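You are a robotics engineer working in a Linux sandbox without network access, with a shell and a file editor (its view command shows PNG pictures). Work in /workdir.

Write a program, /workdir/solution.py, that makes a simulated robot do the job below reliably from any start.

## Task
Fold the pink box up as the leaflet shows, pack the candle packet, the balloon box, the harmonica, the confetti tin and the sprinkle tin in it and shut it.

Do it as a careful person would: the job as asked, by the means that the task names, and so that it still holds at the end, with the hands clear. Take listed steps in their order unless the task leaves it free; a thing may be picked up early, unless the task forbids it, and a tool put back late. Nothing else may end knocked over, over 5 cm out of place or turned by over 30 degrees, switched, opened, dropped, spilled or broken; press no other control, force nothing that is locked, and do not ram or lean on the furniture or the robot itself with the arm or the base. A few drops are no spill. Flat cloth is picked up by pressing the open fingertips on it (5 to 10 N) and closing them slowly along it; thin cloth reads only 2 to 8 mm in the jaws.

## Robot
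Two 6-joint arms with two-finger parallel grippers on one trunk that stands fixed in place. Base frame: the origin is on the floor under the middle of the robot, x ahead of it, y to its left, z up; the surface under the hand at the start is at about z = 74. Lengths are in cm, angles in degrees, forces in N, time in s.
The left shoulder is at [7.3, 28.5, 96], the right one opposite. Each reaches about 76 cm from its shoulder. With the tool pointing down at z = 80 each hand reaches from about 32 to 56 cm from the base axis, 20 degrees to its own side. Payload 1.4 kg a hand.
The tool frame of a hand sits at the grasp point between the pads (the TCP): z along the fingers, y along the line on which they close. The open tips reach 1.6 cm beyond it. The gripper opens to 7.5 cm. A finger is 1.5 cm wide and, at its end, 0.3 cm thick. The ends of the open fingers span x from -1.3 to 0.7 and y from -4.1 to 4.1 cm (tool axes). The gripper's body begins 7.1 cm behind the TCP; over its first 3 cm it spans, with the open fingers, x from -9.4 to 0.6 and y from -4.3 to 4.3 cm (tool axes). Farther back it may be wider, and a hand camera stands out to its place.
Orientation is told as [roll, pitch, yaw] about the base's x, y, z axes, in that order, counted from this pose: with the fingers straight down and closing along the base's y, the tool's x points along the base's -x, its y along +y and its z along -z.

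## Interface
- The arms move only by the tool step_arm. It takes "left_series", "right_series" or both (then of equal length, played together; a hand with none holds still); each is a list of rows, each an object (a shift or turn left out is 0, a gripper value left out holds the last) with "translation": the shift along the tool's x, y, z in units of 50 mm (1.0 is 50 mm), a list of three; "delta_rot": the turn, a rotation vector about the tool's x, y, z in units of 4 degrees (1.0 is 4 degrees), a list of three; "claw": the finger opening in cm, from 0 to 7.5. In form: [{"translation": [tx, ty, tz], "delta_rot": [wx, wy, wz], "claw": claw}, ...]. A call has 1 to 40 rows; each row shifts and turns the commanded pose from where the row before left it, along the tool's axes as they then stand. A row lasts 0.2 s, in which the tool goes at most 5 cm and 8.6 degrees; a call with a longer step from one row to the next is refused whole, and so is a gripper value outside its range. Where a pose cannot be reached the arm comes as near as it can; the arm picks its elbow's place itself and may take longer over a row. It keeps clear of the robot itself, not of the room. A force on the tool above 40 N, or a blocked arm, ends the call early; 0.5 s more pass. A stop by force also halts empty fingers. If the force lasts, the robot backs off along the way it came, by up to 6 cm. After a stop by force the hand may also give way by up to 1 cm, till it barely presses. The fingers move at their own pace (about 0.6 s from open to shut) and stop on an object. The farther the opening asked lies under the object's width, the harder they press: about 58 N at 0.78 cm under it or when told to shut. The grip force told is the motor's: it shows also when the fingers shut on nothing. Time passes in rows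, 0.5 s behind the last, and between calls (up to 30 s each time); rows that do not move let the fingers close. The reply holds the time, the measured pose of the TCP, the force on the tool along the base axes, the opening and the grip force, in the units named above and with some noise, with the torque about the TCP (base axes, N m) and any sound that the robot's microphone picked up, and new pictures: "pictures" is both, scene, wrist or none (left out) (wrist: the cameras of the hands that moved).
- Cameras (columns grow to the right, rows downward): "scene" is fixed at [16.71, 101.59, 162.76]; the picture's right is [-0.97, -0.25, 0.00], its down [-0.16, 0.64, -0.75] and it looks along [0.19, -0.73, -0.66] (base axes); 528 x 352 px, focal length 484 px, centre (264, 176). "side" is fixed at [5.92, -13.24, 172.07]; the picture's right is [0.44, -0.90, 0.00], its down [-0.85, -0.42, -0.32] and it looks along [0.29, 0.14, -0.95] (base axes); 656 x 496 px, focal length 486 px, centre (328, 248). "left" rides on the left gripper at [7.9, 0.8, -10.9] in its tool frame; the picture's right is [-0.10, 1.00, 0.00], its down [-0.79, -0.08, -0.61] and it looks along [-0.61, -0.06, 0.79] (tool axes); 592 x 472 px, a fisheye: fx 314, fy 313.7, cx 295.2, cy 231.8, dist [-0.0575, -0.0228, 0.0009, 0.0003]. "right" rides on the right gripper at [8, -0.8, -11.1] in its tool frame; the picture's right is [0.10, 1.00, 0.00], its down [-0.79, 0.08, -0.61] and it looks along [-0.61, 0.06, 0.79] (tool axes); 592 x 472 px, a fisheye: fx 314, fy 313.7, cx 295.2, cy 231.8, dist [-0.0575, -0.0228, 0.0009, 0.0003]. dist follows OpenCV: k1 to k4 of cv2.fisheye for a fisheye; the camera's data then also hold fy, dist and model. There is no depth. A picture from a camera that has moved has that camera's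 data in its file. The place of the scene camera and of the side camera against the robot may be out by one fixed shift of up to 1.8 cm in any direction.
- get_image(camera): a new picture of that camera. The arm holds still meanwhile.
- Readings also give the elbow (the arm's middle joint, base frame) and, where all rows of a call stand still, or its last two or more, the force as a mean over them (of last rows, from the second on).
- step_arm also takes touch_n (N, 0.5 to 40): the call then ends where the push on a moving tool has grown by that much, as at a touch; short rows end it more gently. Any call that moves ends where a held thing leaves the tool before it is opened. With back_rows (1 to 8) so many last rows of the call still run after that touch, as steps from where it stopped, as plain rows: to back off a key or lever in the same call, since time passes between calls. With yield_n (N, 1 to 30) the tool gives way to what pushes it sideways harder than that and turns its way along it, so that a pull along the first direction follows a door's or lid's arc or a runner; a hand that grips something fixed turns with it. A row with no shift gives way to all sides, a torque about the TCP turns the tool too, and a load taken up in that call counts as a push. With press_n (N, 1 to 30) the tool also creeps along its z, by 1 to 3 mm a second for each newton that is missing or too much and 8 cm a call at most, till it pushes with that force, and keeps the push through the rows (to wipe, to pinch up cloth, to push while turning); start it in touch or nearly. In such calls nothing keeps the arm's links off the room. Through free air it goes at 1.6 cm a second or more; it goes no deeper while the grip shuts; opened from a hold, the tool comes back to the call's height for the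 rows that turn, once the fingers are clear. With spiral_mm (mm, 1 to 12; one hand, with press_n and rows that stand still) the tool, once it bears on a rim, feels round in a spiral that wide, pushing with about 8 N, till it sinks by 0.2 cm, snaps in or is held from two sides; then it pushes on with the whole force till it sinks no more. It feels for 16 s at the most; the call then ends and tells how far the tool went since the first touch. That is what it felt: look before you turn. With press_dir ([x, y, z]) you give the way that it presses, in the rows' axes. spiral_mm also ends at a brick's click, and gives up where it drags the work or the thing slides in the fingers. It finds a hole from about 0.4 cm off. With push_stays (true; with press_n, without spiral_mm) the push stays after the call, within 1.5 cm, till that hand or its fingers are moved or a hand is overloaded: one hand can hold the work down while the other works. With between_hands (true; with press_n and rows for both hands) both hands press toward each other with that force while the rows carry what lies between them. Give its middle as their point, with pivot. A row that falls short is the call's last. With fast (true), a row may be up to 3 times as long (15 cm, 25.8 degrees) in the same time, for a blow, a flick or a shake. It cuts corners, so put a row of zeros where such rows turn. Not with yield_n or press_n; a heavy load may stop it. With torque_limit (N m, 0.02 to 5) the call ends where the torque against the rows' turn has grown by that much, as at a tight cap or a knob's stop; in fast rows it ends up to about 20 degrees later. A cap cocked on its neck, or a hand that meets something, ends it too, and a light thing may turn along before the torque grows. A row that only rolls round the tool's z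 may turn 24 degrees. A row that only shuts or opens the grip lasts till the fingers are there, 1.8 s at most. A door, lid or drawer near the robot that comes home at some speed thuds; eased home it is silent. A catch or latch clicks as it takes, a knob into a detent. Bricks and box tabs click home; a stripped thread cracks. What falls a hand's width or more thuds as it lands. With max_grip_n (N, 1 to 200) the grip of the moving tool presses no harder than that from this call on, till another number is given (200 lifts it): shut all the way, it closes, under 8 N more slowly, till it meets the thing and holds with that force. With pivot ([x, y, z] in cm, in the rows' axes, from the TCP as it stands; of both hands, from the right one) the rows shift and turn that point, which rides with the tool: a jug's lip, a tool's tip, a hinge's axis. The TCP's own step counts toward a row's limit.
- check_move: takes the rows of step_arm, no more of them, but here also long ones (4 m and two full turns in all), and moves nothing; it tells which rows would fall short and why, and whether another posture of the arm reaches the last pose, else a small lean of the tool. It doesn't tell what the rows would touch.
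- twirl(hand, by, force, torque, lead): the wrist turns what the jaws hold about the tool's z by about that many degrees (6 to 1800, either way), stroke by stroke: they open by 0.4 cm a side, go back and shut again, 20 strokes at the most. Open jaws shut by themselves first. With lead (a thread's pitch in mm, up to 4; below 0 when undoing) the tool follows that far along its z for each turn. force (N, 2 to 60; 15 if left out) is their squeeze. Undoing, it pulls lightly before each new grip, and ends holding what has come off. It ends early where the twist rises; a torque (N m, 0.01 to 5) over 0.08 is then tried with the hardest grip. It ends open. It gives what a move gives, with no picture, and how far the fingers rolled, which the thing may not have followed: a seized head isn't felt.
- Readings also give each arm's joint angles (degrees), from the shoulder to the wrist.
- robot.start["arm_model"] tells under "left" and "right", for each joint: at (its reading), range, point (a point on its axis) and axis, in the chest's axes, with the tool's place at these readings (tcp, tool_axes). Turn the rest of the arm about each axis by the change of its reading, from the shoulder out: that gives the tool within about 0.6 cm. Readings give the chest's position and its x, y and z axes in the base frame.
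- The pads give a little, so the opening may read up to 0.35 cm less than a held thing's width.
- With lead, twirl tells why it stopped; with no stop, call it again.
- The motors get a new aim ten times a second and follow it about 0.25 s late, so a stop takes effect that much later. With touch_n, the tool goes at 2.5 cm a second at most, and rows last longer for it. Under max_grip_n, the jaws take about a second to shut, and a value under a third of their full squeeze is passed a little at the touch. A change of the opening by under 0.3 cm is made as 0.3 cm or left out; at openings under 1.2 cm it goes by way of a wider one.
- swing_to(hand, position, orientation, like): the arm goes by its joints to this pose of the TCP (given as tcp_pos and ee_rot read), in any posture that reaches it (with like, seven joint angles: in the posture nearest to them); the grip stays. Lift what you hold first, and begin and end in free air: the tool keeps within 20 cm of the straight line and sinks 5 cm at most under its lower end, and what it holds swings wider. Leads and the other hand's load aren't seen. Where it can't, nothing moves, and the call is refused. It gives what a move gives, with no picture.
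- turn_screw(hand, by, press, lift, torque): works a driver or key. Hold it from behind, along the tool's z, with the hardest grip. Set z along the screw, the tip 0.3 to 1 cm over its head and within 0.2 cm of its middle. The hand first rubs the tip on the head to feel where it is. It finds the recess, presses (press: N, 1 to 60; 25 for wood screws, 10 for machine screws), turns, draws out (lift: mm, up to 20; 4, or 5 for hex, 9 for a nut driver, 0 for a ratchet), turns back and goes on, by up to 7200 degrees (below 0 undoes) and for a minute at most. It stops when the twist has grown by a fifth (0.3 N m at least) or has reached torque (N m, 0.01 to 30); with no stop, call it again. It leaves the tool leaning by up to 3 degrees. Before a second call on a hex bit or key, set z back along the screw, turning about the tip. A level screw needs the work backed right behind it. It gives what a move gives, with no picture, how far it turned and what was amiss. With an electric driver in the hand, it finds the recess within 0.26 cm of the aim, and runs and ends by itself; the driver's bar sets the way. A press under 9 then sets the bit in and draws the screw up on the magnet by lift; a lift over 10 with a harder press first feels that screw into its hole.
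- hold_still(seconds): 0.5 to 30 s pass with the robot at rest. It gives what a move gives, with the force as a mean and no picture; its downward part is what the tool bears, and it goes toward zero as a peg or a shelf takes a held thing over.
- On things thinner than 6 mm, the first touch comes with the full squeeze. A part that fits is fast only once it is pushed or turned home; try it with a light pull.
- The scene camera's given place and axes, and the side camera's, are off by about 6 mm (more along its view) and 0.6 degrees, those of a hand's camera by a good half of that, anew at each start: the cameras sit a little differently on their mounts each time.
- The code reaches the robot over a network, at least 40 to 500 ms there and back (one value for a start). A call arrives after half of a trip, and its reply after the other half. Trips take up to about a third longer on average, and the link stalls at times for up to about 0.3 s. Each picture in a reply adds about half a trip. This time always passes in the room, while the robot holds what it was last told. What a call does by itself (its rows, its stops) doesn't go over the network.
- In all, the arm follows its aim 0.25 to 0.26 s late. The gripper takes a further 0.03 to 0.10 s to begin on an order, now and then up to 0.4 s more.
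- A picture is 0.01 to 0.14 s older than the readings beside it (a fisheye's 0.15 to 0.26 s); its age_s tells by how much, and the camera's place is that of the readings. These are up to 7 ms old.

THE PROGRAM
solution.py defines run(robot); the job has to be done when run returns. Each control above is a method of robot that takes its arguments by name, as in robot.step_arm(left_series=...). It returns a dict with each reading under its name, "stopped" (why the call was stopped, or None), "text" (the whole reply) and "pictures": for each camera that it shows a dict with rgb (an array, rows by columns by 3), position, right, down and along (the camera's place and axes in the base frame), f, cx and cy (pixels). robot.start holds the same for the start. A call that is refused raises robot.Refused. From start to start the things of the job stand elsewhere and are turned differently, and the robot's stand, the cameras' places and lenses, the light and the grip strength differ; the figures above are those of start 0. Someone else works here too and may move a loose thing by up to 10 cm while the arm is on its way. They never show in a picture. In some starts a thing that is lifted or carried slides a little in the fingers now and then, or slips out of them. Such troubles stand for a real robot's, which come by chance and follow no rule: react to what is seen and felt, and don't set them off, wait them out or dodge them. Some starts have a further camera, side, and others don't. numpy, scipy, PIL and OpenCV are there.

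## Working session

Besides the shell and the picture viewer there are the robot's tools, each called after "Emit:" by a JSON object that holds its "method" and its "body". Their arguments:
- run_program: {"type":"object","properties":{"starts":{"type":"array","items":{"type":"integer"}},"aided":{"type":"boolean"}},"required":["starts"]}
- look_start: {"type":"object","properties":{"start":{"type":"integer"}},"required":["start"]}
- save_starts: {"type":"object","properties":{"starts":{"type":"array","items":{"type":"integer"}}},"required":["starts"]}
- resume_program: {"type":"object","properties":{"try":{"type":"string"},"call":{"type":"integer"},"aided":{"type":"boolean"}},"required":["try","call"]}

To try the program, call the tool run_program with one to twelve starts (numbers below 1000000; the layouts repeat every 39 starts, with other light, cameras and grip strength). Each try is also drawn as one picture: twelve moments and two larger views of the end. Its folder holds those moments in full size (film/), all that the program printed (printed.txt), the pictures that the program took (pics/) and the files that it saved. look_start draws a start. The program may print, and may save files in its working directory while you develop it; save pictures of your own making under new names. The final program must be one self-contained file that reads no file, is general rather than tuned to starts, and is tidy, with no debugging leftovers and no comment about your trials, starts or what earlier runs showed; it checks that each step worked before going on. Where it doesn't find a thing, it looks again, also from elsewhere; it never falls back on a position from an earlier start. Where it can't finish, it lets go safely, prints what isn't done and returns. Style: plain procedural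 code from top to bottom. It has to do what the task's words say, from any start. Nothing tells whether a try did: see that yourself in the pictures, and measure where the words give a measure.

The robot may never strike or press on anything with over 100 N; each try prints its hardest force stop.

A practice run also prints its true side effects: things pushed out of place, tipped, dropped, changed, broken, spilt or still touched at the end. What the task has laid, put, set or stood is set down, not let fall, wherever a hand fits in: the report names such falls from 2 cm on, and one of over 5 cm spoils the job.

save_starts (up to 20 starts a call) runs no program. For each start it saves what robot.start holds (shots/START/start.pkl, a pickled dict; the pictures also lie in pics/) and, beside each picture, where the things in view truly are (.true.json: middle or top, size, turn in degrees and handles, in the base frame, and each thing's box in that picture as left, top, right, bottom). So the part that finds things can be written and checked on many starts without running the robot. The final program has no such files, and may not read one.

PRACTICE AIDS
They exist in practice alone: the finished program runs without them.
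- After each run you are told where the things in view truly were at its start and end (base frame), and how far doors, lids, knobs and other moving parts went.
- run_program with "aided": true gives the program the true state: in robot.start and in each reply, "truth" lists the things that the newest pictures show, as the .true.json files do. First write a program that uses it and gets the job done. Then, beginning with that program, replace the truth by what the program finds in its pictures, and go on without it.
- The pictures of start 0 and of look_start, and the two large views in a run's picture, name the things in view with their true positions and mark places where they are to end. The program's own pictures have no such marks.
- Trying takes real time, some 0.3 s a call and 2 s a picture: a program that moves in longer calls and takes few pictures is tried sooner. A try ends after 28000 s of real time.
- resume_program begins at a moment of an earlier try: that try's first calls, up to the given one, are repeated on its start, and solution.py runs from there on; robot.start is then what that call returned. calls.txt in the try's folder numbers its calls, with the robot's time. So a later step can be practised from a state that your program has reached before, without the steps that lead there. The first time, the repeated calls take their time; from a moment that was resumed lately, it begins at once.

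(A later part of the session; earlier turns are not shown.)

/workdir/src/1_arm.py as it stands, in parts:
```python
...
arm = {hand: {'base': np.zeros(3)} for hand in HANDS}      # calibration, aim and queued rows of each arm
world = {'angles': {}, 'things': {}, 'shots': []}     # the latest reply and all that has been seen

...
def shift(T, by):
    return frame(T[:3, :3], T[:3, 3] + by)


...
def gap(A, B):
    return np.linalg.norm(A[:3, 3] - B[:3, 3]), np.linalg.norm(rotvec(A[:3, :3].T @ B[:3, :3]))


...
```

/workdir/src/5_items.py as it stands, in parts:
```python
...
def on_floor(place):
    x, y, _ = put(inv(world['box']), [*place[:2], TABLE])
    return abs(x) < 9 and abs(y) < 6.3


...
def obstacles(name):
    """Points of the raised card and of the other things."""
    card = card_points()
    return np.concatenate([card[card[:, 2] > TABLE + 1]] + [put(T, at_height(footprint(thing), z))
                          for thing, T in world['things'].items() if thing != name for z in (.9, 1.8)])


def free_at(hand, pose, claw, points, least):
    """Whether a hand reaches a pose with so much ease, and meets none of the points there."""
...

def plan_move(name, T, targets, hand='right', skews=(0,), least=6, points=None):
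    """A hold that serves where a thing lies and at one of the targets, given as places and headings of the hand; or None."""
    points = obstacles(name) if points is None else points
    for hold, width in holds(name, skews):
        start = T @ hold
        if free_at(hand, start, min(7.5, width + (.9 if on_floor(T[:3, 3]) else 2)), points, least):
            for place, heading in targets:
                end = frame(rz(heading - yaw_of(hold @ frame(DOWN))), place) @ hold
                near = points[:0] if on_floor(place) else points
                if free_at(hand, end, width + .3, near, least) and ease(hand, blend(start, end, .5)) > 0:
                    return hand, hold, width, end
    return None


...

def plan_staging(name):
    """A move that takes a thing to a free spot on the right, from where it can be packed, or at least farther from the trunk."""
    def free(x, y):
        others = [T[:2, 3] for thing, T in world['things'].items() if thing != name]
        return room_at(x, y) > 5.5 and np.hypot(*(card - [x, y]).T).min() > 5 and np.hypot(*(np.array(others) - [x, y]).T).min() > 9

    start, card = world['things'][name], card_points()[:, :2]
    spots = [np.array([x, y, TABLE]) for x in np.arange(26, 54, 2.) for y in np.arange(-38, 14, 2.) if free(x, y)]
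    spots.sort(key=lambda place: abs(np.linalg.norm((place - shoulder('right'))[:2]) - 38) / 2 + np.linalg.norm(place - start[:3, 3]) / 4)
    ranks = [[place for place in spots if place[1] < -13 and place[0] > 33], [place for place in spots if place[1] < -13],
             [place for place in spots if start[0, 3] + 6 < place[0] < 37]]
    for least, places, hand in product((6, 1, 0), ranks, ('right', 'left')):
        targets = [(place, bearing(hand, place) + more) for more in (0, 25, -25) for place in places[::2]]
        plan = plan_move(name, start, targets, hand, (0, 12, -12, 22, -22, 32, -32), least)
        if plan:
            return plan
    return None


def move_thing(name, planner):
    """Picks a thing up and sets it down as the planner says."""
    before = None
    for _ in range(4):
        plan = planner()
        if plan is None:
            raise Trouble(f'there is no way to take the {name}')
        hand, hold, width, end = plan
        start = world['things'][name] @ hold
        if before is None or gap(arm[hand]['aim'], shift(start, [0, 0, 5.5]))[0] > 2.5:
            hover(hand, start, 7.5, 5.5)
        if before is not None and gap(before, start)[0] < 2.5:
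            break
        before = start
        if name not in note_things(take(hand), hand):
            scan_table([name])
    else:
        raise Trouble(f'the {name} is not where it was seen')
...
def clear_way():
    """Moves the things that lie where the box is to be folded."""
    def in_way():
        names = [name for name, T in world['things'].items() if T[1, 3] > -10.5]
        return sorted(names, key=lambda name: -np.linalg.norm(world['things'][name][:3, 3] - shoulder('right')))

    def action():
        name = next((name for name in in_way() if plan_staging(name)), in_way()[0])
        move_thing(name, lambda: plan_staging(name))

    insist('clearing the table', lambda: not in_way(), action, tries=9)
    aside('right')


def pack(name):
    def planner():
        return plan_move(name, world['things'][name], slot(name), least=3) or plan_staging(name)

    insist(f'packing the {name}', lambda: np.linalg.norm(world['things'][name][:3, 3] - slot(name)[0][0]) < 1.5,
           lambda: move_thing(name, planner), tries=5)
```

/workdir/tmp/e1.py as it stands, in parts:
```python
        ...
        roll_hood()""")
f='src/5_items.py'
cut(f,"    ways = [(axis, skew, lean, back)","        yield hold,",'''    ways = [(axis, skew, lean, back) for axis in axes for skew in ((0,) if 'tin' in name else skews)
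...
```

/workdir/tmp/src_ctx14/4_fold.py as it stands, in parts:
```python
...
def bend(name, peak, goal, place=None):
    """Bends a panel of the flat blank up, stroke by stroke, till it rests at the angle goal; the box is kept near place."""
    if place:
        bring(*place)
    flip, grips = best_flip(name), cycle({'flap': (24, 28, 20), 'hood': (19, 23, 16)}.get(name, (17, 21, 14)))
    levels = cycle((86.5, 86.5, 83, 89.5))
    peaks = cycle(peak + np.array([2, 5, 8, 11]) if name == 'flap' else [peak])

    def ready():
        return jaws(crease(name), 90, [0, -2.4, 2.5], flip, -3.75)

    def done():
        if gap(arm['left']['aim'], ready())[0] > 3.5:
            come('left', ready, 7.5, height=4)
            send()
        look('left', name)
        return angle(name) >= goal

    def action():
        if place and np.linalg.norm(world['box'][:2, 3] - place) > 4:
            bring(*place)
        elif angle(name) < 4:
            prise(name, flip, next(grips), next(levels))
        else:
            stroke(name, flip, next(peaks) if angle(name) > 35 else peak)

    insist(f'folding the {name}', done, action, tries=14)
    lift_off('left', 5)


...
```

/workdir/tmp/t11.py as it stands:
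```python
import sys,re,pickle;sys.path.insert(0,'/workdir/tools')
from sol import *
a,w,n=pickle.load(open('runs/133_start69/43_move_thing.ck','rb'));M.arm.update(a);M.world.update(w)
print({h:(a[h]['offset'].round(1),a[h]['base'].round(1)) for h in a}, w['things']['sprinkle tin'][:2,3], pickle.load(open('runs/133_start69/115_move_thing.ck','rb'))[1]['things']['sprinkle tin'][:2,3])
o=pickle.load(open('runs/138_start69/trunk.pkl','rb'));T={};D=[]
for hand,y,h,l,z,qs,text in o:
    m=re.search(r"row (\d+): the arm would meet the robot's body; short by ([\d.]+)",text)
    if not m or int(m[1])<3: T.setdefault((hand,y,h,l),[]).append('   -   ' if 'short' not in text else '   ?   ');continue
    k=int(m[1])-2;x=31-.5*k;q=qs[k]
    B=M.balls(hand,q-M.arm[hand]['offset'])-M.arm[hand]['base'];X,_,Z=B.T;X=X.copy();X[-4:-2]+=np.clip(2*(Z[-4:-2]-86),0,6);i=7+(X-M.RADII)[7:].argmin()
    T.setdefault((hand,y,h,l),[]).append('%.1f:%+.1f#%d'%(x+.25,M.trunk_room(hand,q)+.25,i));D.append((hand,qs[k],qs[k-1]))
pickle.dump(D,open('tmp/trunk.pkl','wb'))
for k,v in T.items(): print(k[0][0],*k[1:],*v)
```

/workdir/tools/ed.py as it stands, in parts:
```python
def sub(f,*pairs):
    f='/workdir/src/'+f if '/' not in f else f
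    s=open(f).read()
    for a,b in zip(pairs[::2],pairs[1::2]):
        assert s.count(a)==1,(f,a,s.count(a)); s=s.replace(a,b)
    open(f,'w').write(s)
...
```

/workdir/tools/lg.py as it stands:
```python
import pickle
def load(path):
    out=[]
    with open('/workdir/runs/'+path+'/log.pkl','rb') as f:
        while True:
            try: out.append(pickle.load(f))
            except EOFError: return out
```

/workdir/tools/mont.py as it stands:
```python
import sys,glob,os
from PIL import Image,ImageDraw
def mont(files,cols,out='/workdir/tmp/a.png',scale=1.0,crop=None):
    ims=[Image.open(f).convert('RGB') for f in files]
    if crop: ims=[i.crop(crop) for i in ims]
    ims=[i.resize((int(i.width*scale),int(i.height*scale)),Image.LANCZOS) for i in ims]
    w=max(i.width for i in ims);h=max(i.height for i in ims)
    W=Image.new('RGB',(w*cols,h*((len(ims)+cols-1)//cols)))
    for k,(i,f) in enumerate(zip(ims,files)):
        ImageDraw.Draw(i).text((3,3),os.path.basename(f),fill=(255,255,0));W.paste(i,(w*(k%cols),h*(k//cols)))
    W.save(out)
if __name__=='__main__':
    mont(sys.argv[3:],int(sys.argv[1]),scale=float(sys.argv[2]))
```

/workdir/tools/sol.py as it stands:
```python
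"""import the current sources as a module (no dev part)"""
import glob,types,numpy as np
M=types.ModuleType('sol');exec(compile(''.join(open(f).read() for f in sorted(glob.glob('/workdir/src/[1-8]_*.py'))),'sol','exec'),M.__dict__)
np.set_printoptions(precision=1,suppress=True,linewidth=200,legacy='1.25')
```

```bash
cd /workdir && python - <<'E'
import sys;sys.path.insert(0,'tools')
from ed import *
sub('1_arm.py',"world = {'angles': {}, 'things': {}, 'shots': []}     #","world = {'angles': {}, 'things': {}, 'shots': [], 'tried': []}     #")
sub('5_items.py',"def plan_staging(name):","def plan_staging(name, eases=(6, 1, 0)):","in product((6, 1, 0), ranks,","in product(eases, ranks,",
"""        name = next((name for name in in_way() if plan_staging(name)), in_way()[0])
""","""        name = next((name for least in (6, 1, 0) for name in in_way() if plan_staging(name, [least])), in_way()[0])
""","action, tries=9)","action, tries=14)",
"""        if free_at(hand, start, min(7.5, width + (.9 if on_floor(T[:3, 3]) else 2)), points, least):
""","""        if free_at(hand, start, min(7.5, width + (.9 if on_floor(T[:3, 3]) else 2)), points, least) and not tried_often(start):
""",
"def plan_move(",'''def tried_often(pose):
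    return sum(distance < 1.2 and angle_between < 12 for distance, angle_between in (gap(pose, T) for T in world['tried'])) > 2


def plan_move(''',
"""        if before is None or gap(arm[hand]['aim'], shift(start""","""        if before is None:
            world['tried'].append(start)
        if before is None or gap(arm[hand]['aim'], shift(start""",
"""def plan_move(name, T, targets, hand='right', skews=(0,), least=6, points=None):""","""def plan_move(name, T, targets, hand='right', skews=(0,), least=6):""",
"points = obstacles(name) if points is None else points","points = obstacles(name)",
"tries=5)","tries=6)")
E
python tools/build.py; python tools/flake.py | grep -v "unused local"; grep -n "insist(f'packing" -A2 src/5_items.py
```

```text
undefined first in run
unused globals ['run', 'os', 'time', 'true_look', 'true_find_blank']
long [2162, 2165, 2206, 2207, 2244, 2266, 2292, 2296, 2318, 2325]
283:    insist(f'packing the {name}', lambda: np.linalg.norm(world['things'][name][:3, 3] - slot(name)[0][0]) < 1.5,
284-           lambda: move_thing(name, planner), tries=6)
```

```bash
cd /workdir && cat runs/132_start222/printed.txt; ls runs/132_start222/pics/*.png | xargs -n1 basename | awk -F_ '$1>=215 && $1<=420' | tr '\n' ' '; python tools/mont.py 4 .62 $(ls runs/132_start222/pics/*.png | awk -F/ '{n=substr($NF,1,3)+0; if(n>=250&&n<=385)print}' | head -16)
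```

```text
locking the front wall: the doubled wall is not between the fingers
locking the front wall: the doubled wall is not between the fingers
locking the front wall: the tabs have not caught
locking the front wall: the doubled wall is not between the fingers
Not done: locking the front wall
215_left.png 218_left.png 222_left.png 225_left.png 227_left.png 230_left.png 233_left.png 235_left.png 237_left.png 241_right.png 243_right.png 246_right.png 248_right.png 251_right.png 253_right.png 257_left.png 260_right.png 269_right.png 279_left.png 285_left.png 292_left.png 332_left.png 334_left.png 337_right.png 347_left.png 354_left.png 361_left.png 363_left.png 370_left.png 377_left.png 379_left.png 386_left.png 394_left.png 
```

View /workdir/tmp/a.png

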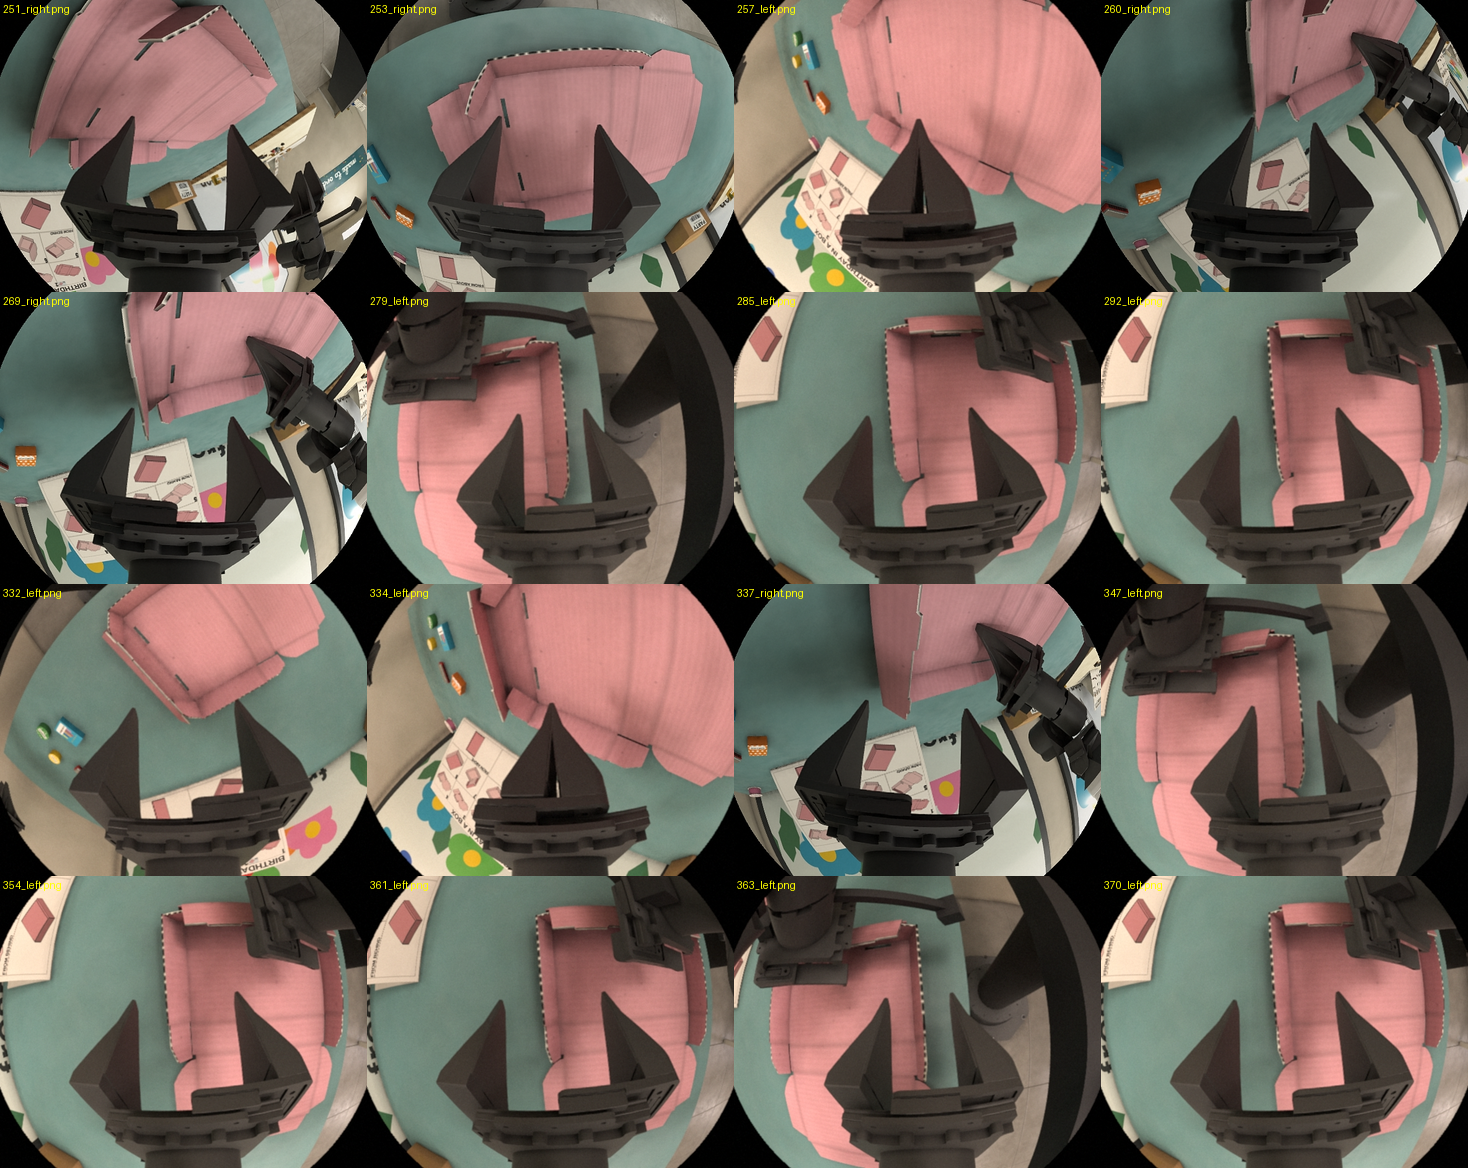

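```bash
cd /workdir && sed -n 292,332p runs/132_start222/calls.txt | awk '{printf "%s:%s:%s ", $1,$2,substr($4,1,2)}'; echo; echo; sed -n 262,290p runs/133_start222/calls.txt | awk '{printf "%s:%s:%s ", $1,$2,substr($4,1,2)}'; echo; ls runs/133_start222/2[6-9]*.ck | xargs -n1 basename | tr '\n' ' '; echo; export OMP_NUM_THREADS=1; python tools/w.py 133_start222 255 290 fr,top,in,sL,sR,feL,feR right | cut -c1-130
```

```text
292:911.8:st 293:912.9:st 294:914.2:st 295:916.6:st 296:923.4:st 297:923.6:ge 298:925.8:st 299:926.9:st 300:928.0:st 301:929.1:st 302:933.4:st 303:937.6:st 304:937.8:ge 305:940.6:st 306:941.8:st 307:942.9:st 308:944.0:st 309:947.3:st 310:950.9:st 311:951.0:ge 312:956.6:st 313:956.9:ge 314:959.2:st 315:960.3:st 316:961.5:st 317:966.2:st 318:970.4:st 319:970.6:ge 320:973.7:st 321:974.9:st 322:976.0:st 323:977.1:st 324:980.6:st 325:984.2:st 326:984.4:ge 327:989.7:st 328:989.9:ge 329:992.1:st 330:993.2:st 331:994.3:st 332:995.4:st 

262:836.0:ge 263:843.3:st 264:845.0:st 265:846.7:st 266:848.4:st 267:850.1:st 268:851.9:st 269:853.6:st 270:855.3:st 271:857.0:st 272:858.8:st 273:860.5:st 274:862.2:st 275:864.0:st 276:865.7:st 277:867.4:st 278:869.1:st 279:871.0:st 280:872.8:st 281:874.5:st 282:876.2:st 283:879.1:st 284:881.4:st 285:883.7:st 286:884.8:st 287:885.9:st 288:889.8:st 289:892.5:st 290:893.8:st 
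262_roll_hood.ck 278_squeeze_front.ck 284_catch_tabs.ck 297_press_home.ck 
256 fr=88 top=49 in=1 sL=76 sR=51 feL=97 feR=106 @40.8,14.3/2  
257 fr=88 top=49 in=1 sL=76 sR=51 feL=97 feR=106 @40.8,14.3/2  
258 fr=88 top=49 in=1 sL=76 sR=51 feL=97 feR=106 @40.8,14.3/2  
259 fr=88 top=49 in=1 sL=76 sR=51 feL=97 feR=106 @40.8,14.3/2  
260 fr=88 top=49 in=1 sL=76 sR=82 feL=97 feR=92 @40.8,14.3/2  
261 fr=88 top=49 in=2 sL=76 sR=76 feL=96 feR=96 @40.8,14.3/2  
263 fr=88 top=49 in=2 sL=76 sR=76 feL=96 feR=96 @40.8,14.3/2  
264 fr=88 top=49 in=2 sL=76 sR=76 feL=96 feR=96 @40.8,14.3/2  
265 fr=89 top=49 in=8 sL=76 sR=76 feL=97 feR=97 @40.8,14.3/2  
266 fr=90 top=50 in=13 sL=77 sR=77 feL=99 feR=99 @40.8,14.3/2  
267 fr=89 top=52 in=15 sL=78 sR=78 feL=99 feR=99 @40.8,14.3/2  
268 fr=89 top=53 in=17 sL=78 sR=78 feL=100 feR=99 @40.8,14.3/2  
269 fr=89 top=56 in=17 sL=79 sR=79 feL=100 feR=100 @40.8,14.3/2  
270 fr=90 top=59 in=18 sL=80 sR=80 feL=101 feR=100 @40.8,14.3/2  
271 fr=89 top=62 in=22 sL=81 sR=81 feL=102 feR=100 @40.8,14.3/2  
272 fr=89 top=64 in=26 sL=82 sR=82 feL=102 feR=100 @40.8,14.3/2  
273 fr=89 top=66 in=27 sL=83 sR=83 feL=102 feR=99 @40.8,14.3/2  
274 fr=88 top=68 in=27 sL=84 sR=84 feL=102 feR=99 @40.8,14.3/2  
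275 fr=88 top=70 in=27 sL=85 sR=85 feL=102 feR=99 @40.8,14.3/2  
276 fr=88 top=72 in=28 sL=86 sR=86 feL=101 feR=98 @40.8,14.3/2  
277 fr=88 top=74 in=31 sL=87 sR=86 feL=100 feR=98 @40.8,14.3/2  
278 fr=88 top=98 in=44 sL=90 sR=90 feL=89 feR=89 @40.8,14.3/2  
279 fr=88 top=97 in=39 sL=90 sR=90 feL=89 feR=89 @40.8,14.3/2  
280 fr=88 top=97 in=39 sL=90 sR=90 feL=89 feR=89 @40.8,14.3/2 r0.1,-4.3,0.8 F-2,-2,1 w5.4  
281 fr=88 top=97 in=44 sL=90 sR=90 feL=89 feR=89 @40.9,14.4/1 r-0.1,-5.3,0.7 F-1,-2,0 w3.3  
282 fr=88 top=97 in=44 sL=90 sR=90 feL=89 feR=89 @40.9,14.4/1  
283 fr=90 top=70 in=107 sL=88 sR=88 feL=90 feR=90 @40.7,14.4/2 r-0.2,-6.3,0.9 F0,0,0 w1.0  
284 fr=90 top=71 in=109 sL=88 sR=88 feL=90 feR=90 @40.6,14.3/1 r-0.1,-6.3,0.9 F1,-1,2 w0.9  
285 fr=90 top=71 in=109 sL=88 sR=88 feL=90 feR=90 @40.6,14.3/1  
286 fr=90 top=72 in=109 sL=88 sR=88 feL=90 feR=90 @40.6,14.3/1  
287 fr=90 top=72 in=109 sL=88 sR=88 feL=90 feR=90 @40.6,14.3/1  
288 fr=90 top=72 in=109 sL=88 sR=88 feL=90 feR=90 @40.3,14.4/2  
289 fr=90 top=72 in=108 sL=88 sR=88 feL=90 feR=90 @40.2,14.3/2 r-0.7,-6.6,-0.1 F0,-2,-20 w0.9  
290 fr=90 top=72 in=108 sL=88 sR=88 feL=90 feR=90 @40.2,14.3/2 r-0.7,-6.5,-0.1 F1,-1,-19 w0.9  
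```

```bash
cd /workdir && ls src tools && wc -l src/*
```

```text
src:
1_arm.py
2_model.py
3_see.py
4_fold.py
5_items.py
6_main.py
9_dev.py

tools:
an.py
avg.py
blocked.py
build.py
calls.py
clear.py
coll.py
coll2.py
coll3.py
common.py
crop.py
dry.py
dry2.py
ed.py
flake.py
forces.py
geo.py
kin_check.py
lag.py
lg.py
look_show.py
look_test.py
looks.py
lookset.py
maps.py
mont.py
reach_front.py
rp.py
slots.py
sol.py
stiff.py
summ.py
t1.py
t2.py
t3.py
t4.py
t5.py
t6.py
t7.py
th.py
thing_show.py
thing_test.py
things_test.py
thingset.py
tips.py
tr.sh
v.sh
w.py
   531 src/1_arm.py
   121 src/2_model.py
   399 src/3_see.py
   692 src/4_fold.py
   284 src/5_items.py
   129 src/6_main.py
   174 src/9_dev.py
  2330 total
```

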